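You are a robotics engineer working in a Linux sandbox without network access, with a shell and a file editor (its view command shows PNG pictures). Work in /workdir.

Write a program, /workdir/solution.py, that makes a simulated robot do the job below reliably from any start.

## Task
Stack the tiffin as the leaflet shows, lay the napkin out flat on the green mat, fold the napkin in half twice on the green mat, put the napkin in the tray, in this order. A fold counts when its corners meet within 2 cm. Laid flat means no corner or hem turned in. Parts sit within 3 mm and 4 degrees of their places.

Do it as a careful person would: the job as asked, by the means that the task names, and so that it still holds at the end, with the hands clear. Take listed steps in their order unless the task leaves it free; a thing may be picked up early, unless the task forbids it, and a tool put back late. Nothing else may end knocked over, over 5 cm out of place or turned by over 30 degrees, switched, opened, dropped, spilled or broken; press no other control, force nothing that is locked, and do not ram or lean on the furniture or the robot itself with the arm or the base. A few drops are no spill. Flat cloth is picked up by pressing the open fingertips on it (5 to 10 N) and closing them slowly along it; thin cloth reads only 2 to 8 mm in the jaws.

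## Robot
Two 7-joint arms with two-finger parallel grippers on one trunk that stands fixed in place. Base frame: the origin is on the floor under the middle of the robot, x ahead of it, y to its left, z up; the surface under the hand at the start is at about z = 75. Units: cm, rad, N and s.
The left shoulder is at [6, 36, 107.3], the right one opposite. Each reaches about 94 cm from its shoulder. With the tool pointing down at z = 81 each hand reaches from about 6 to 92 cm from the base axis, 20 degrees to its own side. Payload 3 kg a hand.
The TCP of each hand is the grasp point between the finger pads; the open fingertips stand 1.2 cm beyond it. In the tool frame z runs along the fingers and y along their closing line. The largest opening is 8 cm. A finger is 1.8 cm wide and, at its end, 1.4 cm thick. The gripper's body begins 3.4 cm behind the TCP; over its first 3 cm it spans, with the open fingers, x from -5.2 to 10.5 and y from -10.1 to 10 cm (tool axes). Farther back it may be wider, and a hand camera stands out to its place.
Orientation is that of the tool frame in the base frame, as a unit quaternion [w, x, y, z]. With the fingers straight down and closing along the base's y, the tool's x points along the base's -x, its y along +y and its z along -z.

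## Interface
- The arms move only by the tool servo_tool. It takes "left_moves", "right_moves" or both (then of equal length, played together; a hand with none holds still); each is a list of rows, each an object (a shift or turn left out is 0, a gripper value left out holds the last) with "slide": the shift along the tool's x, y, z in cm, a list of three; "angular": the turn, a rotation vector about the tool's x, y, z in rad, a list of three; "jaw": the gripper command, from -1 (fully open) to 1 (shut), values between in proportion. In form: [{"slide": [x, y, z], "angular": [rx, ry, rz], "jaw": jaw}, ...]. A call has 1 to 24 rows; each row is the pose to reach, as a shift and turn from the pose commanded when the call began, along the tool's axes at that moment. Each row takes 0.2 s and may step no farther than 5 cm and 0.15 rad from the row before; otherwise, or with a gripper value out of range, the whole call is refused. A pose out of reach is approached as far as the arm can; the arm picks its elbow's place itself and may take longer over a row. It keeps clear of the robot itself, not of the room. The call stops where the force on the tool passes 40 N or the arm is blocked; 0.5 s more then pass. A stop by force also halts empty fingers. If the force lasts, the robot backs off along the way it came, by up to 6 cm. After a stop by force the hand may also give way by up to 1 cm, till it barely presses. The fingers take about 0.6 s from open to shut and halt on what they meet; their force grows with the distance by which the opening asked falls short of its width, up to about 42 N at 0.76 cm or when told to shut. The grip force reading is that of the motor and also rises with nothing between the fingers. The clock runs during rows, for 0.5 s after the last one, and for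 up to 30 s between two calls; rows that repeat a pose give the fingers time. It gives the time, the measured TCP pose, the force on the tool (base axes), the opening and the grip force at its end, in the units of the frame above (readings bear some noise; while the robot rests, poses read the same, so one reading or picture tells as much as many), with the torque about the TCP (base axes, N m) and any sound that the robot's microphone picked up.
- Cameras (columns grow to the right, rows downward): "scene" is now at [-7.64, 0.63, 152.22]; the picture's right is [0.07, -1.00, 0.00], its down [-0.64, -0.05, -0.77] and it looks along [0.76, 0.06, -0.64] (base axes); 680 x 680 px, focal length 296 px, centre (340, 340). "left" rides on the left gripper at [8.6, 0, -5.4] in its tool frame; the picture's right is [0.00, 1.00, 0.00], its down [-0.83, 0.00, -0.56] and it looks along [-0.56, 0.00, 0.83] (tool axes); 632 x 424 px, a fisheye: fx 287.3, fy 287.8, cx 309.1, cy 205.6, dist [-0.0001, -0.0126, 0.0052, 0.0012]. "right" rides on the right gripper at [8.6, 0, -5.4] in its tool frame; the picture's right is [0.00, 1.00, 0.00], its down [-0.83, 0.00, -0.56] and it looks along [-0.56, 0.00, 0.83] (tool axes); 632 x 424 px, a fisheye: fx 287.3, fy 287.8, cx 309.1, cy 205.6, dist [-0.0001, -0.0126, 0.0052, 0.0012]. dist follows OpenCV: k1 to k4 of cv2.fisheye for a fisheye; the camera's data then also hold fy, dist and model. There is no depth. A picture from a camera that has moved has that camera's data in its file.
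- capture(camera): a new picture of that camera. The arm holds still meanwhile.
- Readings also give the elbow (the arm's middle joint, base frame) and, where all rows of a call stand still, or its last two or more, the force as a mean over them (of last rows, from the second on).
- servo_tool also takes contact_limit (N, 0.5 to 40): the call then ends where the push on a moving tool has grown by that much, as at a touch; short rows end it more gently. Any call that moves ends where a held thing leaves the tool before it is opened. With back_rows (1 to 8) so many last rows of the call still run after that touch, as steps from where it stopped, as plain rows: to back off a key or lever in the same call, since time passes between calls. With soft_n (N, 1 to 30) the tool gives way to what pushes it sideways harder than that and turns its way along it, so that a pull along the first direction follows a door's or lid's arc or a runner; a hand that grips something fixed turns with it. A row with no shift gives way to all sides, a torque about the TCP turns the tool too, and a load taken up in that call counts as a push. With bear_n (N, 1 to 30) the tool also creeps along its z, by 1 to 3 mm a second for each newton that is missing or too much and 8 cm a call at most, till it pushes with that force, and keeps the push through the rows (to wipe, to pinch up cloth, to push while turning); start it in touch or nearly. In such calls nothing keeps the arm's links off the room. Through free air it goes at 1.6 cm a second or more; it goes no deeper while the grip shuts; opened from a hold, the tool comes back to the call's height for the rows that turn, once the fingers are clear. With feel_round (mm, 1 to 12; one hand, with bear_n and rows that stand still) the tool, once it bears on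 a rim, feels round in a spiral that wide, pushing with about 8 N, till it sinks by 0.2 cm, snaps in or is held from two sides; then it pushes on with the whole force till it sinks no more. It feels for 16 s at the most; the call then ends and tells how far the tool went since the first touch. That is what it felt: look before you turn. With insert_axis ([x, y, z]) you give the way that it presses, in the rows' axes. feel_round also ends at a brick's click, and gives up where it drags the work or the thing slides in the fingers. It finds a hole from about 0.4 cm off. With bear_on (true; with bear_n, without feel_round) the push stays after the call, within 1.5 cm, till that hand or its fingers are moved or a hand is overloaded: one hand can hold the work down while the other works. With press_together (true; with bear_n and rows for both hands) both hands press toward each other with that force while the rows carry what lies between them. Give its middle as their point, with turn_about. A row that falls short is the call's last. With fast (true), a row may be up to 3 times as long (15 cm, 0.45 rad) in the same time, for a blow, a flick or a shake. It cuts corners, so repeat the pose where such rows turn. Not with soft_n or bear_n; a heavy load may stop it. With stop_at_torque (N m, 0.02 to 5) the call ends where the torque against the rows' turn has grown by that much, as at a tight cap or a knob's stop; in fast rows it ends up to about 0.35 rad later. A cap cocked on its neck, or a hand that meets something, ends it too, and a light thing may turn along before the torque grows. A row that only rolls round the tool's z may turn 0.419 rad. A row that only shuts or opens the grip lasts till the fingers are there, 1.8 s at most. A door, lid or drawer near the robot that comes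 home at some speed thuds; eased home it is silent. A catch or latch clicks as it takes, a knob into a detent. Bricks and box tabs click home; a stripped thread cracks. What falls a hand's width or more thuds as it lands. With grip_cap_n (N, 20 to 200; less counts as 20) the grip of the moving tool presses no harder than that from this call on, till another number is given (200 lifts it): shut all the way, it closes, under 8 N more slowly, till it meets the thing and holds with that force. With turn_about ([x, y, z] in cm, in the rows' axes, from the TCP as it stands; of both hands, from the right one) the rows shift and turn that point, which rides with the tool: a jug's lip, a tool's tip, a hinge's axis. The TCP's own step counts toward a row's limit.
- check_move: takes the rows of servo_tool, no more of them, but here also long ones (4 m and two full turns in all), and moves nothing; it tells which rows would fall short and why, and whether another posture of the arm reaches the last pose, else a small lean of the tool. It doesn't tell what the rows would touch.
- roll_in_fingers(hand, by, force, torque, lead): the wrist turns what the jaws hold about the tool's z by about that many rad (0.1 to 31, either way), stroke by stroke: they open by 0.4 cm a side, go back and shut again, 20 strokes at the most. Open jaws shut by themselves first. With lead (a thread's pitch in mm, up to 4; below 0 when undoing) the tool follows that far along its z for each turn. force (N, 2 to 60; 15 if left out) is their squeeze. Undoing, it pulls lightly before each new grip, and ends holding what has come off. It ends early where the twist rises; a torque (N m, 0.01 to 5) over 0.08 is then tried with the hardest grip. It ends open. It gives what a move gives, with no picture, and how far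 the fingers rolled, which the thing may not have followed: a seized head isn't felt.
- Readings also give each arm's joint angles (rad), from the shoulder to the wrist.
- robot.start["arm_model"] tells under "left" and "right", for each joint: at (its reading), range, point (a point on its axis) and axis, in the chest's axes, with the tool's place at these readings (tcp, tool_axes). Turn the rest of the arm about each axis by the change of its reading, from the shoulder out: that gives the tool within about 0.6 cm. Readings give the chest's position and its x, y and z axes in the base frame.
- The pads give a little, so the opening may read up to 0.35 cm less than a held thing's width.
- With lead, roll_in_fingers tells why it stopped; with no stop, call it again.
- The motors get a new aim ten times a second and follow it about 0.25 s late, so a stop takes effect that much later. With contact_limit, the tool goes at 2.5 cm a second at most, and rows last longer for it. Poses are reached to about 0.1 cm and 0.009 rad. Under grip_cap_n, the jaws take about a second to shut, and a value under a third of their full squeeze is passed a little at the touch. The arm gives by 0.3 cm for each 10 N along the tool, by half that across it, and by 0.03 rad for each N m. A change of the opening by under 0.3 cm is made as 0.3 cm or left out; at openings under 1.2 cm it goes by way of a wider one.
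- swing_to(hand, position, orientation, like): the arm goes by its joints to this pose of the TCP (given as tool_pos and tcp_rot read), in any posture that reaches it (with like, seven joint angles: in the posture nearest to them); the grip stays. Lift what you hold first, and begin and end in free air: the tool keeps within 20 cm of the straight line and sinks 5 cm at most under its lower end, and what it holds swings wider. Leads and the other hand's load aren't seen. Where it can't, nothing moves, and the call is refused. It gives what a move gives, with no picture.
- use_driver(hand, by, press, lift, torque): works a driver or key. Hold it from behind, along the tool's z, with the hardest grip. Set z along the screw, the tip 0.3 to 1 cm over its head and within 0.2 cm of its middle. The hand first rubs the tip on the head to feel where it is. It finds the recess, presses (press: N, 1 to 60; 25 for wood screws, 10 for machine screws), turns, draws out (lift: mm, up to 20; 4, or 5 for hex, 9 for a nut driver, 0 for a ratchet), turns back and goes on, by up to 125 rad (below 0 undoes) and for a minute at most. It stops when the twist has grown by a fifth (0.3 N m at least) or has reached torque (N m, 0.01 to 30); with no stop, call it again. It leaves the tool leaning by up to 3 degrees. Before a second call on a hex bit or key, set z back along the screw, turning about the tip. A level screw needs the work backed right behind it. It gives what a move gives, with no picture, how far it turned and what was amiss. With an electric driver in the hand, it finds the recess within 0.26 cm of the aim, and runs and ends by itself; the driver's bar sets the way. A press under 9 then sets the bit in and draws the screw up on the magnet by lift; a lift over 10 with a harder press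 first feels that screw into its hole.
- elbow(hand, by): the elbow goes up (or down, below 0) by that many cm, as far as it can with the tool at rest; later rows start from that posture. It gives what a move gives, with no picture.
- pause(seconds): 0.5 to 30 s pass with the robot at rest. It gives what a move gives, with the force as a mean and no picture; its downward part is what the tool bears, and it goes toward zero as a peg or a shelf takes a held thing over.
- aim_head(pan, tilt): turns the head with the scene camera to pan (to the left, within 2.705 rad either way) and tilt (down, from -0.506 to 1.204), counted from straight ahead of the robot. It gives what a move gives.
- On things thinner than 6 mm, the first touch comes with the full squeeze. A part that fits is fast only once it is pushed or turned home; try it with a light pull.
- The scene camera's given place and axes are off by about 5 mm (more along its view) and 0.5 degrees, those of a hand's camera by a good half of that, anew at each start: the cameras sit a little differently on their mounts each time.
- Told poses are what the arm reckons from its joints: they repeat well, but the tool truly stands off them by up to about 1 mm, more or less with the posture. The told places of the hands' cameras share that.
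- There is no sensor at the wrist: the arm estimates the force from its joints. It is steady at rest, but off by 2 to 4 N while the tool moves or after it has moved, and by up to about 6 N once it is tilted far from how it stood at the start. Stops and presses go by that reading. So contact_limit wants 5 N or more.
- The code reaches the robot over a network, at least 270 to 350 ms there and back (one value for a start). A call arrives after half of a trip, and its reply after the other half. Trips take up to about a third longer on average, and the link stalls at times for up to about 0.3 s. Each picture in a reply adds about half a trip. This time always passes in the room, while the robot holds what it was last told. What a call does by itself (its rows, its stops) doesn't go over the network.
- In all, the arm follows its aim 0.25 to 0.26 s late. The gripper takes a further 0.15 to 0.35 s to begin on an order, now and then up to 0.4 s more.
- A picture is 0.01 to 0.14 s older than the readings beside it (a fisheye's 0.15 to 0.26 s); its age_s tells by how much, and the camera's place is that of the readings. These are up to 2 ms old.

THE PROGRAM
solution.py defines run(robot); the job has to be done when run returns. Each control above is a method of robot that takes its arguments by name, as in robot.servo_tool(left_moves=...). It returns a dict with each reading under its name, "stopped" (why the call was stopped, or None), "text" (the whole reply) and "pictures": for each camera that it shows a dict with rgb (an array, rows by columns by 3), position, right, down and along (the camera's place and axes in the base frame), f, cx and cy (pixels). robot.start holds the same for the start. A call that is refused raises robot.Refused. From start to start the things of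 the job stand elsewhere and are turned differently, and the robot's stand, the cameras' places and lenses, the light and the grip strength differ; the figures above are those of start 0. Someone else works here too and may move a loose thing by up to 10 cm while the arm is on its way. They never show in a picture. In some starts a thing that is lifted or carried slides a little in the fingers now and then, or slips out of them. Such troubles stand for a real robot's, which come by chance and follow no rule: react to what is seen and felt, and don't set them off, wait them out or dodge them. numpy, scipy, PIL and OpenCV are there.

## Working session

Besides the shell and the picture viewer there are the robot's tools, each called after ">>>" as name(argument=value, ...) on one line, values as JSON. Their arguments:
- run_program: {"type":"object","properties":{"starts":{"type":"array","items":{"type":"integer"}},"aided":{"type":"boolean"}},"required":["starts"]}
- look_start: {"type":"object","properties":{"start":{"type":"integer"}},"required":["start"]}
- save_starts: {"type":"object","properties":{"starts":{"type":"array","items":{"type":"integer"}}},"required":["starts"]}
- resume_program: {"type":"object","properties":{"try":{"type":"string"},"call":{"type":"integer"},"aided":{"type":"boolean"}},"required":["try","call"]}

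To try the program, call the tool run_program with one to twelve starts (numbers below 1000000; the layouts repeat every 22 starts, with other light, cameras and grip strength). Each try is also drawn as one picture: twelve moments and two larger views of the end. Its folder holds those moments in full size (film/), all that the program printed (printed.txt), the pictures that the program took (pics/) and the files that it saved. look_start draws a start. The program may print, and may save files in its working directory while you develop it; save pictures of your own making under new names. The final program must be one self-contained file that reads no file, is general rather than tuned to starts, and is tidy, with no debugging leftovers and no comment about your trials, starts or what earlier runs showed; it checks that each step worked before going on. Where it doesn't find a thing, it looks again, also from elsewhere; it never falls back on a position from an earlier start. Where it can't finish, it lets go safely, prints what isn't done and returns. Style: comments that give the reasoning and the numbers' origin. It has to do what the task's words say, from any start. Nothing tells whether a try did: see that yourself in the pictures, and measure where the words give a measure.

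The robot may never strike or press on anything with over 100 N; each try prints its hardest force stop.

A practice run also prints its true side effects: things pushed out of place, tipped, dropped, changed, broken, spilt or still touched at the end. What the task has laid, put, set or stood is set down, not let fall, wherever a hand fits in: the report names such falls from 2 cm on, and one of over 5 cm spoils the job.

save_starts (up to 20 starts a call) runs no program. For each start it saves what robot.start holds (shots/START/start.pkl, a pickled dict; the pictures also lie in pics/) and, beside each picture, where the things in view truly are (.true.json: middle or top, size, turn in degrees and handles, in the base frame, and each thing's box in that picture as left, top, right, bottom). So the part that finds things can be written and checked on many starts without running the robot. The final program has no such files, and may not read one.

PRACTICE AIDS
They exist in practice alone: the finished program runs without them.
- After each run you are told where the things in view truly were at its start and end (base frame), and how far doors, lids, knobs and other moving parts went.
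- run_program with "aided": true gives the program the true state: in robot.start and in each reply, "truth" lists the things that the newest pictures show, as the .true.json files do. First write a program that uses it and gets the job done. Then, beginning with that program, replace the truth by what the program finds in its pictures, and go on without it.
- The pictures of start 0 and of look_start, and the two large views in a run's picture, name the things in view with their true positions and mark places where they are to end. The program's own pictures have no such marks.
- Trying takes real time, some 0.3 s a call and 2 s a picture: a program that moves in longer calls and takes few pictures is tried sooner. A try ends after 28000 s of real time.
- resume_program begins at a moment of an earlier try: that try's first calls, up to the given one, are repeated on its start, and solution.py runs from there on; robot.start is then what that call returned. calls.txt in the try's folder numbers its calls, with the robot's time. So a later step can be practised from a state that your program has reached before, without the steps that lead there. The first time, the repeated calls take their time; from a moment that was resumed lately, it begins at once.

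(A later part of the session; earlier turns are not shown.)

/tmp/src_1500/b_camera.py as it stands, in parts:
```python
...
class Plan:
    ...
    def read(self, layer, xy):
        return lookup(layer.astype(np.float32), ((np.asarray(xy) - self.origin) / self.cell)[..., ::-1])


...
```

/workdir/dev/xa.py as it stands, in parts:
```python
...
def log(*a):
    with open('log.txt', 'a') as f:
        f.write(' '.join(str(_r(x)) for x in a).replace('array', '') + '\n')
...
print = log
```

```bash
cd /workdir; cat src/f_sight.py
```

```text
# ---------------------------------------------------------------- seeing the napkin and the tray

NAPKIN = 27.2       # its side, measured lying flat
PITCH = 2.92        # nine pale stripes, 0.9 wide, run each way this far apart
MARGINS = (1.45, 2.4)       # from the outer stripes' middles to the hems
TRAY = 21.0         # the tray's side, with walls 0.6 thick and 2.8 high round a floor 0.5 thick
TRAY_RIM, TRAY_FLOOR = TABLE + 2.8, TABLE + 0.5


def redness(rgb):
    """About 0.45 on the napkin's checks, and near 0 or below on steel, wood, food and the mat in any light."""
    r, g, b = np.moveaxis(rgb + 6.0, -1, 0)
    return (r - g) / (r + g) - (g - b) / (g + b)


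def disc(radius):
    return cv2.getStructuringElement(cv2.MORPH_ELLIPSE, (2 * round(radius) + 1,) * 2)


def edge_in_lane(border, through, out, width=0.9):
    """The farthest point along `out` that the border reaches within a lane through the given point."""
    offsets = border - through
    aside = np.abs(offsets @ across(out))
    return through + out * (offsets[aside <= max(width, aside.min())] @ out).max()


Tip = collections.namedtuple('Tip', 'place out likeness')


class Sight:
    """The napkin's outline as a picture shows it from above."""

    def __init__(self, picture, centre, z=MAT + 0.15):
        self.plan = plan = Plan(centre, 32.0, 0.125)
        seen = picture.sees(plan.at(z))
        self.red = cv2.GaussianBlur(redness(picture.colours(plan.at(z))) * seen, (0, 0), 0.8)
        checks = self.red[self.red > 0.15]
        level = 0.45 * np.percentile(checks, 75) if len(checks) > 300 else 1.0
        # The pale stripes between the checks are 0.9 wide.
        mask = cv2.morphologyEx((self.red > level).astype(np.uint8), cv2.MORPH_OPEN, disc(1))
        mask = cv2.morphologyEx(mask, cv2.MORPH_CLOSE, disc(1.0 / plan.cell))
        self.border, self.area = plan.outline(mask)
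        self.found = self.area > 40
        if self.found:
            self.centre = self.border.mean(0)
            self.whole = plan.read(cv2.erode(seen.astype(np.uint8), disc(4), borderValue=0), self.border).min() > 0.5

    def tips(self):
        """The points that stick out of the outline, as Tip(place, outward direction, likeness to a true corner)."""
        if not self.found:
            return []
        steps = np.linalg.norm(np.diff(self.border, axis=0), axis=1)
        run = np.r_[0.0, np.cumsum(steps)]
        ring = np.stack([np.interp(np.arange(0, run[-1], 0.2), run, xy) for xy in self.border.T], 1)
        chords = [np.roll(ring, shift, 0) - ring for shift in (-17, 17)]       # 3.4 cm to either side
        bend = np.array([(bearing(behind) - bearing(ahead)) % (2 * PI) for ahead, behind in zip(*chords)])
        tips = []
        for k in np.flatnonzero((bend == ndimage.minimum_filter1d(bend, 21, mode='wrap')) & (bend < 2.4)):
            edges = [np.roll(ring, -k, 0)[way * np.arange(4, 20)] for way in (1, -1)]
            ways = np.array([unit(edge[8:].mean(0) - edge[:8].mean(0)) for edge in edges])
            likeness = 0.0
            if abs(ways[0] @ ways[1]) < 0.6:
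                vertex = np.linalg.solve([across(way) for way in ways],
                                         [across(way) @ edge.mean(0) for way, edge in zip(ways, edges)])
                likeness = self.likeness(vertex, ways) if dist(vertex, ring[k]) < 1.2 else 0.0
            tips.append(Tip(ring[k], -unit(chords[0][k] / np.linalg.norm(chords[0][k]) + unit(chords[1][k])), likeness))
        return tips

    def likeness(self, vertex, ways):
        """How well the checks between two edges match those at a corner (a correlation).

        The stripes are 0.9 wide and 2.92 apart, and the first is centred 1.45 or 2.4 inside a hem.
        A fold's edge seldom runs along the stripes, and more seldom at such a distance.
        """
        steps = np.arange(0.4, 4.6, 0.2)
        patch = self.plan.read(self.red, vertex + steps[:, None, None] * ways[0] + steps[:, None] * ways[1])
        bands = [np.clip(2.5 * np.abs(nearest_turn(steps - first, 0, 2.92)) - 0.6, 0, 1)
                 for first in (1.25, 1.45, 1.65, 2.2, 2.4, 2.6)]
        return max(np.corrcoef(patch.ravel(), np.outer(a, b).ravel())[0, 1] for a in bands for b in bands)


def quadratic(xy):
    x, y = np.moveaxis(xy / 14.0, -1, 0)
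    return np.stack([np.ones_like(x), x, y, x * x, x * y, y * y], -1)


class Weave:
    """Reads from the stripes where each point of the cloth on top lies.

    Its coordinates run along the stripes, about as `axes` point, and have pale stripes at whole pitches.
    """

    def __init__(self, sight, axes=np.eye(2)):
        self.origin, self.border, self.plan = sight.centre, sight.border, sight.plan
        self.inside = cv2.fillPoly(np.zeros(sight.red.shape, np.uint8),
                                   [np.round((sight.border - sight.plan.origin) / sight.plan.cell)[:, ::-1].astype(np.int32)], 1)
        depth = (cv2.distanceTransform(self.inside, cv2.DIST_L2, 5) * sight.plan.cell)[::2, ::2]
        xy, red, cell = sight.plan.xy[::2, ::2] - self.origin, sight.red[::2, ::2], 2 * sight.plan.cell
        body = depth > 0.4
        pale = (red[body].mean() - red) * body
        spectrum = np.abs(np.fft.fft2(pale * depth, (512, 512)))
        waves = np.stack(np.meshgrid(*[2 * PI * np.fft.fftfreq(512, cell)] * 2, indexing='ij'), -1)
        spectrum[np.abs(np.linalg.norm(waves, axis=-1) * PITCH / (2 * PI) - 1) > 0.15] = 0
        first = waves.reshape(-1, 2)[spectrum.argmax()]
        second = waves.reshape(-1, 2)[(spectrum * (np.abs(waves @ first) < 0.5 * first @ first)).argmax()]
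        self.points, self.model, self.follows = xy[body], np.zeros((6, 2)), True
        for k, wave in enumerate(sorted((first, second), key=lambda wave: -abs(wave @ axes[0]))):
            wave = wave * np.sign(wave @ axes[k])
            beat = ndimage.gaussian_filter(pale * np.exp(-1j * xy @ wave), 1.5 / cell)[body]
            phase, miss = self.follow(self.points, beat)
            phase[1:3] += wave * 14.0
            self.model[:, k] = phase * PITCH / (2 * PI)
            self.follows &= np.abs(miss) < 0.7
        self.fit = self.follows.mean()

    @staticmethod
    def follow(points, beat):
        """The stripes' phase as a quadratic, grown from the middle outwards; and what it misses by."""
        terms, radius = quadratic(points), np.linalg.norm(points, axis=1)
        model = np.r_[np.angle(beat[radius < 3].sum()), np.zeros(5)]
        stiffness = np.diag([0, 0.01, 0.01, 0.3, 0.3, 0.3]) * np.abs(beat).mean() * 50
        for reach in np.repeat([4, 6, 8, 10, 12, 15, 20], 3):
            miss = np.angle(beat * np.exp(-1j * terms @ model))
            weights = np.abs(beat) * np.exp(-(miss / 0.7) ** 2) * (radius < reach)
            model += np.linalg.solve(terms.T * weights @ terms + stiffness + 1e-9 * np.eye(6), terms.T @ (weights * miss) - stiffness @ model)
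        return model, miss

    def at(self, xy):
        return quadratic(np.asarray(xy) - self.origin) @ self.model

    def place(self, uv):
        back = np.linalg.lstsq(quadratic(quadratic(self.points) @ self.model), self.points, rcond=None)[0]
        return self.origin + quadratic(np.asarray(uv, float)) @ back

    def count_from(self, stripes, xy, uv):
        """Makes the coordinates those of the whole napkin, with pale stripes at `stripes` and about `uv` at xy."""
        self.model[0] += stripes + PITCH * np.round((uv - stripes - self.at(xy)) / PITCH)
        return self


class Square(Weave):
    """Where the hems of a mostly open napkin would lie with nothing turned in. Coordinates count from its middle.

    Side 0 faces the robot, then come the right, the far and the left side; side k runs from corner k to k + 1.
    """

    RING = np.array([(-1, 1), (-1, -1), (1, -1), (1, 1)]) * NAPKIN / 2

    def __init__(self, sight):
        super().__init__(sight)
        # Where the stripes break off short of the outline, that is a flap's fold and no hem.
        trust = 0.3 + self.follows[spatial.cKDTree(self.points).query(self.border - self.origin)[1]] \
            + 0.2 * (self.border[:, 0] < self.origin[0])
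        self.stripes = np.array([-self.first_hem(run, trust) - NAPKIN / 2 for run in self.at(self.border).T])
        self.model[0] += self.stripes
        self.excess = np.abs(self.at(self.border)).max() - NAPKIN / 2
        self.corners = self.place(self.RING)
        self.centre = self.corners.mean(0)
        # How far the far hem lies to the left of the near one.
        self.shear = (0.5 * np.array([-1, -1, 1, 1]) @ self.corners) @ unit(np.array([1, -1, -1, 1]) @ self.corners)
        self.hems = np.concatenate([self.on_side(k, np.arange(14)[:, None] / 14) for k in range(4)])
        self.feet = self.border[np.linalg.norm(self.hems[:, None] - self.border, axis=-1).argmin(1)]
        self.gaps = np.linalg.norm(self.hems - self.feet, axis=1) * (self.plan.read(self.inside, self.hems) < 0.5)
        # Below 1 it lies flat: corners that merely curl up fall short by 1.2 at most, wavy hems by 1.5.
        self.roughness = max(self.gaps[::14].max() / 1.2, self.gaps.max() / 1.5, self.excess / 1.0, (1 - self.fit) / 0.12)

    @staticmethod
    def first_hem(run, weights):
        """Of the places that the stripes allow for the hems, that which most of the outline keeps to."""
        def merit(low):
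            beyond = np.abs(run - low - NAPKIN / 2) - NAPKIN / 2
            return weights @ (np.exp(-(beyond / 0.45) ** 2) - 2.0 * (beyond > 0.8))

        return max((PITCH * n - margin for n in range(-9, 1) for margin in MARGINS), key=merit)

    def on_side(self, k, share):
        return self.place(self.RING[k] + (self.RING[(k + 1) % 4] - self.RING[k]) * share)


class Quad:
    """Four straight sides fitted to an outline.

    Side 0 faces the robot, then come the right, the far and the left side; side k runs from corner k to k + 1.
    """

    def __init__(self, border):
        self.border = border
        centre, turn, size = bounding_box(border)
        self.out, reach = [], []
        for k in range(4):
            out = heading(turn + PI + k * PI / 2)
            lanes = np.linspace(-0.35, 0.35, 15) * size[(k + 1) % 2]
            edge = np.array([edge_in_lane(border, centre + across(out) * lane, out, 0.3) for lane in lanes])
            slopes = [(b - a) @ out / ((b - a) @ across(out)) for a, b in itertools.combinations(edge, 2)]
            self.out.append(unit(out - across(out) * np.clip(np.median(slopes), -0.4, 0.4)))
            reach.append(np.median(edge @ self.out[k]))
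        self.corners = np.array([np.linalg.solve([self.out[k - 1], self.out[k]], [reach[k - 1], reach[k]])
                                 for k in range(4)])
        self.centre = self.corners.mean(0)
        self.lengths = np.linalg.norm(np.roll(self.corners, -1, 0) - self.corners, axis=1)
        self.gaps = np.linalg.norm(border - self.corners[:, None], axis=-1).min(1)      # corners turned in
        self.excess = (border @ np.transpose(self.out) - reach).max()                   # flaps sticking out

    def on_side(self, k, share):
        return self.corners[k] + (self.corners[(k + 1) % 4] - self.corners[k]) * share


class Strip(Quad):
    """The napkin folded once, with its far half on top."""

    def __init__(self, sight, stripes):
        super().__init__(sight.border)
        top = Weave(sight).count_from(stripes, self.centre, np.array([NAPKIN / 4, 0.0]))
        self.fit, self.tips = top.fit, top.place(Square.RING[2:])       # the top's right and left corner
        # The lower half shows beyond the top's hem at one end: this is how much more at the right than at the left.
        ends = [edge_in_lane(self.border, self.on_side(k, share), self.out[k], 0.5) for k, share in ((1, 0.72), (3, 0.28))]
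        self.overhang = -top.at(ends)[:, 1].sum()


class Quarter(Quad):
    """The napkin folded twice, by its left (side 1) or its right half (side -1), and then turned by `turn`.

    Its top layer is a quarter that lay near the robot, upside down; its corners meet at the far edge.
    """

    def __init__(self, sight, stripes, side, turn=0.0):
        super().__init__(sight.border)
        self.folded_corner, *_, self.open_corner = sorted(self.corners, key=lambda corner: corner @ heading(turn - side * PI / 4))
        # The folds are round, so the outline's corner there is about 0.9 from the napkin's middle lines.
        top = Weave(sight, -np.array([heading(turn), across(heading(turn))]))
        top.count_from(stripes, self.folded_corner, np.array([-0.8, side]))
        self.fit, self.tip = top.fit, top.place(Square.RING[int(side < 0)])


def find_tray(picture, centre):
    """(middle, turn) of the tray, the one large orange-brown square on the table; or None."""
    plan = Plan(centre, 32.0, 0.2)
    rgb = cv2.GaussianBlur(picture.colours(plan.at(TRAY_RIM)), (0, 0), 1.0) + 6.0
    wood = (rgb[..., 0] > 1.4 * rgb[..., 2]) & (rgb[..., 0] > 1.1 * rgb[..., 1]) & (redness(rgb) < 0.15)
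    border, area = plan.outline(ndimage.binary_opening(wood & picture.sees(plan.at(TRAY_RIM)), iterations=2))
    if area < 100:
        return None
    middle, turn, size = bounding_box(border)
    return (middle, turn) if np.abs(size - TRAY).max() < 1.8 else None
```

```bash
cd /workdir; for s in 184 199; do echo == $s; awk '/^mat/{exit} {print}' runs/076_start$s/log.txt | sed -E 's/^  (tpic[0-9]+ . t[0-9]+).*(\(tiffin lid[^)]*\)).*/\1 \2/' | awk '/put_on stew tin True/{on=1} on' | cut -c1-200 | head -48; done; cat src/d_cell.py
```

```text
== 184
> put_on stew tin True t167 [58.13 26.93]
tpic22 l t171 (tiffin lid [91.8 38.8 76.7])
> put_on lid False t171 [58.13 26.93]
tpic23 l t177 (tiffin lid [91.8 38.8 76.7])
tpic24 l t181 (tiffin lid [91.8 38.8 76.7])
tpic25 l t185 (tiffin lid [91.8 38.8 76.7])
> look_round left True [58.3  27.04] -0.03 3 {'lid': ([91.71, 38.74])}
tpic26 l t197 (tiffin lid [91.8 38.8 76.7])
   FLIP left True 208.5 (58.21 26.96 96.81) (0.12 0.02 -0.1 2.52 -1.09 -0.01 -2.06)
tpic27 l t208 (tiffin lid [58.2 27.  95.4])
   set_in False high 6.81
   !! 213.9 ['heard: thud', 'stopped in row 21 (left hand): the held thing left the tool; the commanded pose is now the measured one'] (91.8 38.78 87.55) (56.08 -66.02 101.94)
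   FLIP left False 213.9 (91.8 38.78 87.55) (-0.26 1.07 0.31 1.18 -0.41 0.35 -3.04)
> put_on lid False t226 [58.3  27.04]
tpic28 l t236 (tiffin lid [89.7 38.8 76.7])
tpic29 l t240 (tiffin lid [89.7 38.8 76.7])
tpic30 l t243 (tiffin lid [89.7 38.8 76.7])
> look_round left True [58.3  27.01] -0.02 3 {'lid': ([89.76, 38.79])}
tpic31 l t254 (tiffin lid [89.7 38.8 76.7])
tpic32 l t265 (tiffin lid [58.5 27.1 95.6])
   set_in False high 6.94
> put_on lid False t279 [58.3  27.01]
tpic33 l t289 (tiffin lid [89.8 38.9 76.7])
tpic34 l t293 (tiffin lid [89.8 38.9 76.7])
tpic35 l t296 (tiffin lid [89.8 38.9 76.7])
> look_round left True [58.31 27.04] -0.02 3 {'lid': ([89.81, 38.84])}
tpic36 l t307 (tiffin lid [89.8 38.9 76.7])
tpic37 l t318 (tiffin lid [58.6 27.1 95.3])
   set_in False high 6.79
> put_on lid False t332 [58.31 27.04]
tpic38 l t342 (tiffin lid [90.2 38.9 76.7])
tpic39 l t346 (tiffin lid [90.2 38.9 76.7])
tpic40 l t350 (tiffin lid [90.2 38.9 76.7])
> look_round left True [58.31 27.01] -0.0 3 {'lid': ([90.21, 38.84])}
tpic41 l t360 (tiffin lid [90.2 38.9 76.7])
   !! 367.9 ['stopped in row 5 (left hand): the held thing left the tool; the commanded pose is now the measured one'] (90.1 38.84 88.68) (56.06 -66.03 101.95)
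> put_on lid False t371 [58.31 27.01]
tpic42 l t381 (tiffin lid [89.8 39.2 76.7])
tpic43 l t385 (tiffin lid [89.8 39.2 76.7])
tpic44 l t389 (tiffin lid [89.8 39.2 76.7])
> look_round left True [58.32 27.02] -0.03 3 {'lid': ([89.81, 39.19])}
tpic45 l t399 (tiffin lid [89.8 39.2 76.7])
tpic46 l t410 (tiffin lid [58.1 27.  95.2])
   set_in False high 6.85
> put_on lid False t424 [58.32 27.02]
tpic47 l t433 (tiffin lid [89.4 39.4 76.7])
tpic48 l t437 (tiffin lid [89.4 39.4 76.7])
tpic49 l t441 (tiffin lid [89.4 39.4 76.7])
== 199
> put_on stew tin True t165 [58.19 16.95]
tpic22 l t170 (tiffin lid [92.1 24.3 76.7])
> put_on lid False t170 [58.19 16.95]
tpic23 l t177 (tiffin lid [92.1 24.3 76.7])
tpic24 l t181 (tiffin lid [92.1 24.3 76.7])
tpic25 l t184 (tiffin lid [92.1 24.3 76.7])
> look_round left True [58.38 17.09] -0.01 3 {'lid': ([92.15, 24.39])}
> put_on lid False t184 [58.38 17.09]
tpic26 l t195 (tiffin lid [92.1 24.3 76.7])
tpic27 l t199 (tiffin lid [92.1 24.3 76.7])
tpic28 l t203 (tiffin lid [92.1 24.3 76.7])
> look_round left True [58.36 17.09] -0.02 3 {'lid': ([92.1 , 24.39])}
> put_on lid False t203 [58.36 17.09]
tpic29 l t213 (tiffin lid [92.1 24.3 76.7])
tpic30 l t217 (tiffin lid [92.1 24.3 76.7])
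tpic31 l t221 (tiffin lid [92.1 24.3 76.7])
> look_round left True [58.37 17.07] -0.02 3 {'lid': ([92.1 , 24.39])}
> put_on lid False t221 [58.37 17.07]
tpic32 l t231 (tiffin lid [92.1 24.3 76.7])
tpic33 l t235 (tiffin lid [92.1 24.3 76.7])
tpic34 l t239 (tiffin lid [92.1 24.3 76.7])
> look_round left True [58.38 17.08] 0.1 3 {'lid': ([92.1 , 24.39])}
> put_on lid False t239 [58.38 17.08]
tpic35 l t249 (tiffin lid [92.1 24.3 76.7])
tpic36 l t253 (tiffin lid [92.1 24.3 76.7])
tpic37 l t257 (tiffin lid [92.1 24.3 76.7])
> look_round left True [58.34 17.07] -0.03 3 {'lid': ([92.1 , 24.39])}
> put_on lid False t257 [58.34 17.07]
tpic38 l t267 (tiffin lid [92.1 24.3 76.7])
tpic39 l t271 (tiffin lid [92.1 24.3 76.7])
tpic40 l t275 (tiffin lid [92.1 24.3 76.7])
> look_round left True [58.37 17.08] -0.0 3 {'lid': ([92.1 , 24.39])}
> put_on lid False t275 [58.37 17.08]
tpic41 l t285 (tiffin lid [92.1 24.3 76.7])
tpic42 l t289 (tiffin lid [92.1 24.3 76.7])
tpic43 l t292 (tiffin lid [92.1 24.3 76.7])
> look_round left True [58.36 17.09] 0.02 3 {'lid': ([92.1 , 24.39])}
> put_on lid False t292 [58.36 17.09]
tpic44 l t302 (tiffin lid [92.1 24.3 76.7])
tpic45 l t306 (tiffin lid [92.1 24.3 76.7])
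tpic46 l t310 (tiffin lid [92.1 24.3 76.7])
> look_round left True [58.39 17.1 ] -0.06 3 {'lid': ([92.15, 24.39])}
> put_on lid False t310 [58.39 17.1 ]
tpic47 l t320 (tiffin lid [92.1 24.3 76.7])
tpic48 l t324 (tiffin lid [92.1 24.3 76.7])
tpic49 l t328 (tiffin lid [92.1 24.3 76.7])
> look_round left True [58.36 17.09] 0.03 3 {'lid': ([92.15, 24.39])}
> put_on lid False t328 [58.36 17.09]


# ---------------------------------------------------------------- the robot at its table

OVER = 97.0     # a hand at this height clears the stacked tiffin (90.5), even with a tin (4.6) hanging from it


def hand_boxes(opening):
    """Middles and half sizes of boxes round the fingers, knuckles, body, camera and wrist (tool frame)."""
    y = opening / 2
    spans = np.array([((-1.0, 1.0), (-y - 1.5, y + 1.5), (-1.0, 1.2)),
                      ((-1.3, 1.3), (-y - 3.6, y + 3.6), (-3.4, -1.0)),
                      ((-5.2, 5.2), (-10.1, 10.1), (-13.0, -3.4)),
                      ((5.2, 10.5), (-3.5, 3.5), (-10.0, -3.4)),
                      ((-6.0, 6.0), (-6.0, 6.0), (-30.0, -13.0))])
    return spans.mean(2), np.ptp(spans, axis=2) / 2


def gap_to(points, p, opening):
    """The least distance from the points to a hand in this pose."""
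    middles, halves = hand_boxes(opening)
    beyond = np.abs(((points - p[:3]) @ tool_axes(p))[:, None] - middles) - halves
    return np.linalg.norm(np.maximum(beyond, 0.0), axis=-1).min()


def hands_gap(p, q):
    """The distance between hands in these poses. The robot asks for 3."""
    points = np.concatenate([middle + half * box_points(*[(-1, 1)] * 3, count=(5, 9, 3)) for middle, half in zip(*hand_boxes(8))])
    return gap_to(q[:3] + points @ tool_axes(q).T, p, 8)


def reaches(hand, p):
    """The arm is not quite straight, and its last joint (-3.65 to 2.08 on the left) is off its stops."""
    return stretch(hand, p) < 70.5 and -3.3 < SIDE[hand] * (p[3] - azimuth(hand, p)) < 1.85


class Cell:
    """Takes pictures, knows what stands where, and keeps the hands clear of it."""

    def __init__(self, robot):
        self.arms = Arms(robot)
        self.mounts = {hand: np.zeros(6) for hand in HANDS}
        self.mat = None
        self.obstacles = {}

    def picture(self, hand):
        data = self.arms.robot.capture(camera=hand)['pictures'][hand]
        return Picture(data, self.arms.at[hand], self.arms.width(hand), self.mounts[hand])

    def clearance(self, p, opening, ignore=()):
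        """The least distance from a hand in this pose to the known things, and from its body to the table."""
        points = np.concatenate([points for name, points in self.obstacles.items() if name not in ignore])
        (middles, halves), up = hand_boxes(opening), tool_axes(p)[2]
        return min(gap_to(points, p, opening), p[2] + (middles @ up - halves @ np.abs(up))[2:].min() - TABLE)

    @staticmethod
    def parked(hand):
        """Nearer than 55 to the shoulder, the upper arm would stand upright and could turn over."""
        return pose((56.0, 66.0 * SIDE[hand]), 102.0)

    def out_of_the_way(self, hand):
        return dist(self.arms.at[hand][:3], self.parked(hand)[:3]) < 2

    def twisted(self, hand):
        """Whether the shoulder or the wrist has turned over, and would soon run into a stop."""
        joints = self.arms.reply[hand + '_joint angles']
        return abs(joints[2]) > 1.1 or abs(joints[4]) > 1.5 or joints[5] < 0

    def park(self, hand):
        """Takes the hand out to its side, where it is swung back if it is twisted."""
        arms, goal = self.arms, self.parked(hand)
        if not self.out_of_the_way(hand) and not self.fly({hand: goal}) and arms.at[hand][2] < OVER - 1:
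            # What blocks the way up is the other arm.
            arms.go(hand, shifted(arms.at[hand], (-4.0, 7.0 * SIDE[hand]), max(arms.at[hand][2], TABLE + 9)))
            self.fly({hand: goal})
        clear = arms.at[hand][2] > OVER - 1 and arms.at[hand][0] < 70       # a swing strays by up to 20 and sinks by 5
        if clear and (self.twisted(hand) or not self.out_of_the_way(hand)):
            arms.call(arms.robot.swing_to, {hand: goal}, hand=hand, position=goal[:3].tolist(), orientation=[0, 0, 1, 0],
                      like=[azimuth(hand, goal), 0.2, 0, 2.0, 0, 1.0, azimuth(hand, goal)])

    def fly(self, goals, **options):
        """Takes the hands up, across and down to {hand: pose}."""
        arms = self.arms
        if 'opening' in options and min(arms.at[hand][2] for hand in goals) < TABLE + 8:
            arms.rise(goals, TABLE + 9)     # the fingers move only clear of things
        return arms.move({hand: [shifted(p, z=max(p[2], OVER)) for p in (arms.at[hand], goal)] + [goal]
                          for hand, goal in goals.items()}, **options)

    def travel(self, hand, goal, **options):
        """Takes one hand to the goal. The other gets out of the way first, unless it holds something."""
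        if self.twisted(hand) and not self.arms.holds(hand):
            self.park(hand)
        if not self.arms.holds(OTHER[hand]):
            self.park(OTHER[hand])
        return self.fly({hand: goal}, **options)

    def look(self, hand, target, height=30.0, turn=0.0, back=9.0):
        self.travel(hand, view_pose(hand, np.asarray(target, float), height, turn, back), opening=8)
        return self.picture(hand)

    def survey(self):
        """Finds the mat and, by its edges seen from several sides, how the hands' cameras are mounted."""
        for hand, y in (('left', 8), ('right', -25), ('left', 40), ('right', 0)):
            mat = rough_mat(self.look(hand, (64, y), 38, back=14))
            if mat is None:
                continue
            views = {hand: self.mat_views(hand, mat) for hand in (hand, OTHER[hand])}
            self.mat, self.mounts, quality = calibrate(views, mat)
            if quality > 0.7:
                break
        else:
            raise GiveUp('the green mat is not to be seen')
        # The leaflet stands right behind the mat, is up to 4 cm wider on a side and leans back 0.6 cm a cm.
        leaflet = box_points((0, 0), (-23, 23), (0, 27), count=(1, 24, 14))
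        leaflet[:, 0] = self.mat[3] / 2 + 0.4 + 0.6 * leaflet[:, 2]
        self.obstacles['leaflet'] = turned(leaflet, self.mat[2]) + lifted(self.mat[:2], TABLE)

    def mat_views(self, hand, mat):
        """Two views from above and two from close by: only near and far together tell a shift from a turn."""
        pictures = [self.look(hand, mat[:2], turn=turn) for turn in (-SIDE[hand], SIDE[hand])]
        near_edge = mat[:2] - heading(mat[2]) * (mat[3] / 2 - 1)
        for turn in (0.8, -0.8):
            low = pose(near_edge, MAT + 5, mat[2] + turn)
            if len(pictures) == 2:
                self.travel(hand, low)
            else:
                self.arms.go(hand, low)
            pictures.append(self.picture(hand))
        return pictures
```

```bash
cd /workdir; cat > /tmp/an2.py <<'E'
import re,glob,numpy as np
np.set_printoptions(suppress=True,linewidth=220,precision=1)
allv=[]
for f in sorted(glob.glob('runs/076_start*/log.txt')):
    L=open(f).read().split('\n'); s=f.split('start')[1][:3]
    st=None; out=[]
    for i,l in enumerate(L):
        if l.startswith('> '): st=l.split()[1]; first=True; span=None; t=l.split()[-1]; g=''
        if '. hang_up' in l: span=l.split()[2]
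        if '. gather' in l: g=l.split(None,2)[2]
        m=re.match(r'\s+pic(\d+) . t(\d+) (\S+) (\S+) (\S+) (\S+) open (\S+) top (\S+)',l)
        if m: c=np.array([[float(x) for x in m[k].split(',')] for k in range(3,7)]); op=m[7]; pn=m[1]
        if l.startswith('square') and st=='turn_over':
            r=re.search(r'rough (\S+) shear (\S+)',l)
            if first:
                o=np.argsort(np.arctan2(*(c[:,:2]-c[:,:2].mean(0)).T[::-1])); cc=c[o]
                out.append('\n  %s pic%s span %s %s open %s shear %s gaps %s | rough %s'%(t,pn,span,g,op,r[2],re.sub(r' +',' ',l[l.index('['):l.index(']')+1]),r[1])); first=False
                if float(r[1])<2.5: allv.append(float(r[2]))
            else: out.append(r[1])
    print(s,' '.join(out))
print(np.mean(allv),np.std(allv),len(allv))
E
python3 /tmp/an2.py; grep -h -E 'tpic2[23]' runs/076_start184/log.txt | cut -c1-200
```

```text
178 
  t651 pic37 span 21.88 True (0.27 0.22) open 0.94 shear 0.41 gaps [2.98 2.28 0.57 1.86] | rough 2.48 1.74 1.76 
  t893 pic40 span 22.75 True (0.99 0.22) open 0.92 shear -0.55 gaps [1.85 2.96 0.64 0.47] | rough 2.47 1.2 0.92
180 
  t1199 pic65 span 22.97 True (0.19 1.1) open 0.95 shear -0.89 gaps [0.68 1.09 0.49 0.63] | rough 0.91 0.65
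182 
  t311 pic31 span 22.97 True (1.08 0.26) open 0.95 shear -1.2 gaps [0.88 1.49 1.66 0.43] | rough 1.38 1.41 0.75 
  t580 pic37 span 22.95 True (0.55 0.26) open 0.98 shear 0.16 gaps [0.55 0.45 1.29 0.4 ] | rough 1.08 1.05 
  t682 pic39 span 22.83 True (0.23 0.24) open 0.96 shear -0.59 gaps [0.61 1.21 0.82 1.09] | rough 1.01 0.64 
  t1242 pic55 span 19.6 True (0.97 0.46) open 0.91 shear -0.85 gaps [1.85 2.8 3.11 0.44] | rough 2.59 1.51 1.32
184 
  t840 pic76 span 21.69 True (0.27 0.28) open 0.94 shear -0.99 gaps [1.57 1.69 0.54 0.3 ] | rough 1.41 0.99 
  t1351 pic88 span 19.5 True (0.31 0.22) open 0.93 shear 0.62 gaps [1.16 0.94 2.54 2.62] | rough 2.19 2.22 2.25
185 
  t356 pic31 span 20.96 True (0.99 0.23) open 0.95 shear 0.03 gaps [0.64 0.41 2.05 0.73] | rough 1.71 
  t439 pic32 span 22.94 True (0.21 0.21) open 0.98 shear 0.05 gaps [0.84 1.65 0.95 0.61] | rough 1.38 0.69 
  t1070 pic53 span 22.93 True (0.21 0.23) open 0.97 shear -0.69 gaps [0.64 1.53 0.54 0.34] | rough 1.28 0.74
186 
  t829 pic50 span 20.89 True (0.23 0.23) open 0.94 shear -0.54 gaps [1.33 2.45 1.86 1.73] | rough 2.04 1.67 
  t992 pic52 span 20.48 True (0.27 1.0) open 0.95 shear 0.42 gaps [1.94 1.09 2.08 1.24] | rough 1.74 1.91 1.05
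188 
  t354 pic38 span 22.97 True (1.02 0.23) open 0.95 shear -1.16 gaps [1. 2.2 1.84 0.44] | rough 1.84 1.34 1.27 
  t507 pic41 span 20.23 True (0.21 0.23) open 0.94 shear 0.56 gaps [0.83 0.73 0.98 0.37] | rough 0.82 
  t587 pic42 span 22.96 True (1.05 0.21) open 0.95 shear -1.02 gaps [1.11 1.38 1.78 0.47] | rough 1.47 1.71 
  t722 pic44 span 22.9 True (1.0 0.2) open 0.97 shear 0.64 gaps [1. 1.12 0.55 0.45] | rough 0.94 0.51
190 
  t480 pic43 span 21.78 True (0.23 0.27) open 0.89 shear -2.42 gaps [0.78 0.53 1.82 0.91] | rough 1.21 0.83 
  t1227 pic69 span 22.87 True (0.46 0.23) open 0.89 shear -0.13 gaps [1.16 1.52 3.4 2.44] | rough 2.27 0.95
192 
  t386 pic39 span 19.95 True (0.23 0.23) open 0.94 shear -0.6 gaps [1.55 1. 0.89 1.44] | rough 1.29 0.93 
  t548 pic42 span 22.95 True (0.23 1.07) open 0.98 shear -0.18 gaps [0.64 0.51 0.61 1.05] | rough 0.87 0.89
197 
  t628 pic41 span 20.65 True (0.32 0.21) open 0.93 shear -0.2 gaps [0.41 1.45 2.11 1.31] | rough 1.41 1.03 
  t812 pic43 span 21.59 True (0.94 0.28) open 0.94 shear 0.45 gaps [0.82 1.28 1.81 0.36] | rough 1.51 0.7
199 
  t981 pic78 span 21.07 True (0.2 0.37) open 0.86 shear -0.21 gaps [0.43 3.2 4.24 2.91] | rough 3.54 2.81 3.03 3.55 3.11 
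  t1270 pic83 span 22.93 True (0.22 0.22) open 0.95 shear -0.22 gaps [0.87 1.23 1.2 2.47] | rough 2.06 0.83
217 
  t499 pic39 span 21.86 True (0.29 0.2) open 0.94 shear 0.36 gaps [2.18 0.95 2.26 1.33] | rough 1.88 1.9 1.86 
  t647 pic42 span 23.02 True (0.95 0.22) open 0.94 shear -0.51 gaps [0.94 1.37 1.27 2.12] | rough 1.77 1.92 1.97 
  t810 pic45 span 21.62 True (0.34 0.22) open 0.96 shear 0.26 gaps [2.27 0.61 1.94 1.85] | rough 1.89 2.01 2.48 
  t974 pic48 span 22.97 True (0.22 0.22) open 0.94 shear -0.11 gaps [2.1 1.25 0.67 2.14] | rough 1.79 1.82 
  t1110 pic50 span 20.46 True (0.23 0.2) open 0.97 shear 0.01 gaps [1.24 0.57 2.08 1.59] | rough 1.73 1.72 1.78 1.84
-0.2768965517241379 0.6772210124053165 29
  tpic22 l t171 ((rice tin [58.  27.1 77.6]) (dal tin [58.1 27.  81.5]) (stew tin [58.2 27.  85.4]) (tiffin lid [91.8 38.8 76.7]) (tiffin carrier [58.6 27.  82. ]) (spice box lid [73.5 69.  76.8]))
  tpic23 l t177 ((rice tin [58.  27.1 77.6]) (dal tin [58.1 27.  81.5]) (stew tin [58.2 27.  85.4]) (tiffin lid [91.8 38.8 76.7]) (tiffin carrier [58.6 27.  82. ]) (spice box lid [73.5 69.  76.8]))
```

```bash
cd /workdir; ls runs/076_start184; sed -n 400,404p runs/076_start184/calls.txt | cut -c1-260; ls -d runs/07[0-4]_* | cut -c6-8 | uniq -c; grep -h -A4 -m1 -E 'fold_along' runs/074_start*/log.txt | head -20 | cut -c1-200
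```

```text
calls.txt
film
film.png
log.txt
pics
printed.txt
solution.py
400 1115.5 s servo_tool
401 1116.9 s servo_tool
402 1121.3 s servo_tool
403 1124.5 s servo_tool
404 1126.5 s servo_tool
      1 070
     12 071
     12 072
     12 073
     12 074
> fold_along
fold_along left [0. 0. 0. 0. 0. 0.] 5.8 1.0
   . gather True (0.6 7.99)
  pic21 r t601 76.3,-12.9,0.1 76.7,-10.8,1.8 76.2,-12.9,0.5 76.6,-12.3,0.4 open 0.26 top 2.0 sides [2.7 2.5 0.7 0.7] max 2.7
quarter [ 63.71   0.82  63.71 -12.27  76.73 -12.64  76.72   1.12] [13.09 13.02 13.77 13.01] [0.19 0.33 0.67 0.06] 0.5 S 0.95 1.95 [ 0.12 -0.13 -0.18  0.14  0.26  1.81]
--
> fold_along
fold_along right [ 0.    0.    0.   -0.05  0.08 -0.  ] 5.8 -1.0
   . gather True (3.46 0.26)
  pic22 l t703 76.4,14.6,0.1 76.2,14.6,0.1 76.0,13.6,2.4 76.3,13.8,1.3 open 0.27 top 2.4 sides [0.2 2.5 1.2 1.4] max 2.5
quarter [64.25 14.53 64.25  1.66 76.48  1.66 76.97 14.53] [12.88 12.23 12.88 12.72] [0.18 0.12 0.13 0.96] 1.0 S 1.0 0.92 [-0.2   0.37 -0.5  -0.5  -0.05 -0.43]
--
> fold_along
fold_along left [0.   0.   0.   0.04 0.04 0.  ] 5.0 1.0
   . gather True (0.92 7.99)
  pic24 r t741 76.9,-11.3,1.2 76.3,-12.5,0.4 76.1,-12.9,0.4 75.4,-10.8,0.0 open 0.26 top 1.8 sides [1.6 0.4 2.2 2. ] max 2.2
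quarter [ 63.39   0.8   63.39 -11.76  76.51 -12.58  76.51   1.07] [12.56 13.15 13.65 13.13] [0.14 0.28 0.65 0.15] 0.25 S 0.98 1.9 [-0.14 -0.42 -0.44  0.56  0.48  1.38]
--
> fold_along
fold_along left [0.   0.   0.   0.03 0.   0.  ] 5.8 1.0
```

```bash
cd /workdir; cat > /tmp/an3.py <<'E'
import re,glob,numpy as np
np.set_printoptions(suppress=True,linewidth=220,precision=1)
P=r'\s+pic(\d+) . t(\d+) (\S+) (\S+) (\S+) (\S+) open (\S+) top (\S+)'
def cs(l):
    m=re.match(P,l)
    return None if not m else np.array([[float(x) for x in m[k].split(',')] for k in range(3,7)])
rows=[]
for f in sorted(glob.glob('runs/0[5-7][0-9]_start*/log.txt')):
    L=open(f).read().split('\n'); tag=f.split('/')[1]
    try: src=open(f.replace('log.txt','solution.py')).read()
    except: continue
    m=re.search(r'fingers, arms, span, run = self.fingers, self.arms, ([\d.]+), ([\d.]+)',src)
    if not m: continue
    for i,l in enumerate(L):
        if not l.startswith('> fold_along'): continue
        before=next((cs(x) for x in L[i::-1] if cs(x) is not None),None)
        g=next((x for x in L[i:i+6] if '. gather' in x),None)
        after=next((cs(x) for x in L[i:] if cs(x) is not None),None)
        if g is None or before is None or after is None: continue
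        w=min(map(float,re.findall(r'[\d.]+',g.split('(')[1])))
        moved=np.linalg.norm((after-before)[:,:2],axis=1); left=before[:,1]>before[:,1].mean()
        side=1 if moved[left].sum()>moved[~left].sum() else -1
        idx=np.flatnonzero(left==(side>0))
        if len(idx)!=2: continue
        # top = the one that was at the far side when flat
        flat=next((cs(x) for x in L[i::-1] if cs(x) is not None and np.ptp(cs(x)[:,0])>20),None)
        if flat is None: continue
        top,bot=idx[np.argsort(-flat[idx,0])]
        back=(before[bot,1]-before[top,1])*side
        sp=np.linalg.norm(after[:,None,:2]-after[:,:2],axis=-1).max()
        rows.append((back,w,sp,side,tag,m[1],np.linalg.norm(after[bot,:2]-after[~(left==(side>0)),:2].mean(0)),np.linalg.norm(after[top,:2]-after[~(left==(side>0)),:2].mean(0))))
for r in sorted(rows): print('back %.1f w %.2f spread %.1f side %d %s span %s bot %.1f top %.1f'%r)
E
python3 /tmp/an3.py
```

```text
back -2.8 w 0.20 spread 23.0 side 1 073_start121 span 4.7 bot 19.7 top 1.1
back -1.1 w 0.26 spread 2.0 side -1 075_start156 span 4.7 bot 1.1 top 1.1
back -1.1 w 0.42 spread 3.3 side 1 073_start130 span 4.7 bot 1.6 top 1.7
back -0.8 w 0.24 spread 2.8 side -1 074_start139 span 4.7 bot 2.8 top 1.1
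back -0.5 w 0.51 spread 2.0 side -1 076_start185 span 4.7 bot 1.7 top 0.3
back 0.0 w 0.60 spread 2.2 side 1 074_start132 span 4.7 bot 1.8 top 0.4
back 0.1 w 0.50 spread 1.4 side -1 076_start192 span 4.7 bot 0.6 top 0.9
back 0.4 w 0.27 spread 2.0 side 1 076_start178 span 4.7 bot 0.3 top 0.9
back 0.5 w 0.24 spread 1.2 side -1 076_start197 span 4.7 bot 1.0 top 1.0
back 0.8 w 0.67 spread 2.8 side 1 074_start142 span 4.7 bot 1.8 top 2.7
back 0.9 w 0.25 spread 1.5 side 1 076_start199 span 4.7 bot 1.0 top 0.9
back 0.9 w 1.14 spread 2.6 side 1 076_start180 span 4.7 bot 0.7 top 1.1
back 1.0 w 0.39 spread 1.2 side 1 073_start128 span 4.7 bot 0.1 top 0.8
back 1.0 w 0.42 spread 2.3 side 1 075_start146 span 4.7 bot 0.6 top 0.9
back 1.0 w 0.48 spread 0.9 side 1 074_start177 span 4.7 bot 0.5 top 0.6
back 1.0 w 0.87 spread 22.9 side 1 076_start182 span 4.7 bot 22.8 top 5.4
back 1.1 w 0.70 spread 1.0 side -1 075_start143 span 4.7 bot 0.9 top 0.3
back 1.1 w 0.42 spread 0.9 side 1 073_start155 span 4.7 bot 0.7 top 0.3
back 1.1 w 1.02 spread 20.9 side -1 076_start184 span 4.7 bot 20.7 top 2.3
back 1.2 w 0.26 spread 1.0 side -1 076_start188 span 4.7 bot 0.8 top 0.5
back 1.2 w 0.24 spread 3.1 side -1 075_start153 span 4.7 bot 1.0 top 2.1
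back 1.3 w 0.23 spread 5.5 side 1 076_start190 span 4.7 bot 1.3 top 5.1
back 1.3 w 0.38 spread 2.3 side 1 076_start185 span 4.7 bot 1.8 top 1.3
back 1.3 w 1.16 spread 1.1 side 1 074_start137 span 4.7 bot 0.8 top 0.7
back 1.5 w 1.13 spread 17.4 side 1 076_start184 span 4.7 bot 17.2 top 2.2
back 1.5 w 1.22 spread 2.7 side -1 076_start186 span 4.7 bot 1.6 top 2.2
back 1.7 w 0.28 spread 4.8 side 1 074_start140 span 4.7 bot 2.0 top 4.7
back 1.7 w 0.49 spread 1.2 side -1 076_start217 span 4.7 bot 1.0 top 0.7
back 1.7 w 0.92 spread 2.2 side 1 074_start136 span 4.7 bot 1.3 top 0.9
back 1.8 w 0.25 spread 1.5 side 1 076_start190 span 4.7 bot 0.3 top 0.5
back 2.1 w 0.49 spread 3.0 side 1 074_start141 span 4.7 bot 1.3 top 2.8
back 2.2 w 0.26 spread 1.1 side -1 074_start135 span 4.7 bot 1.0 top 0.8
back 2.3 w 0.43 spread 3.4 side 1 073_start173 span 4.7 bot 2.9 top 0.7
```

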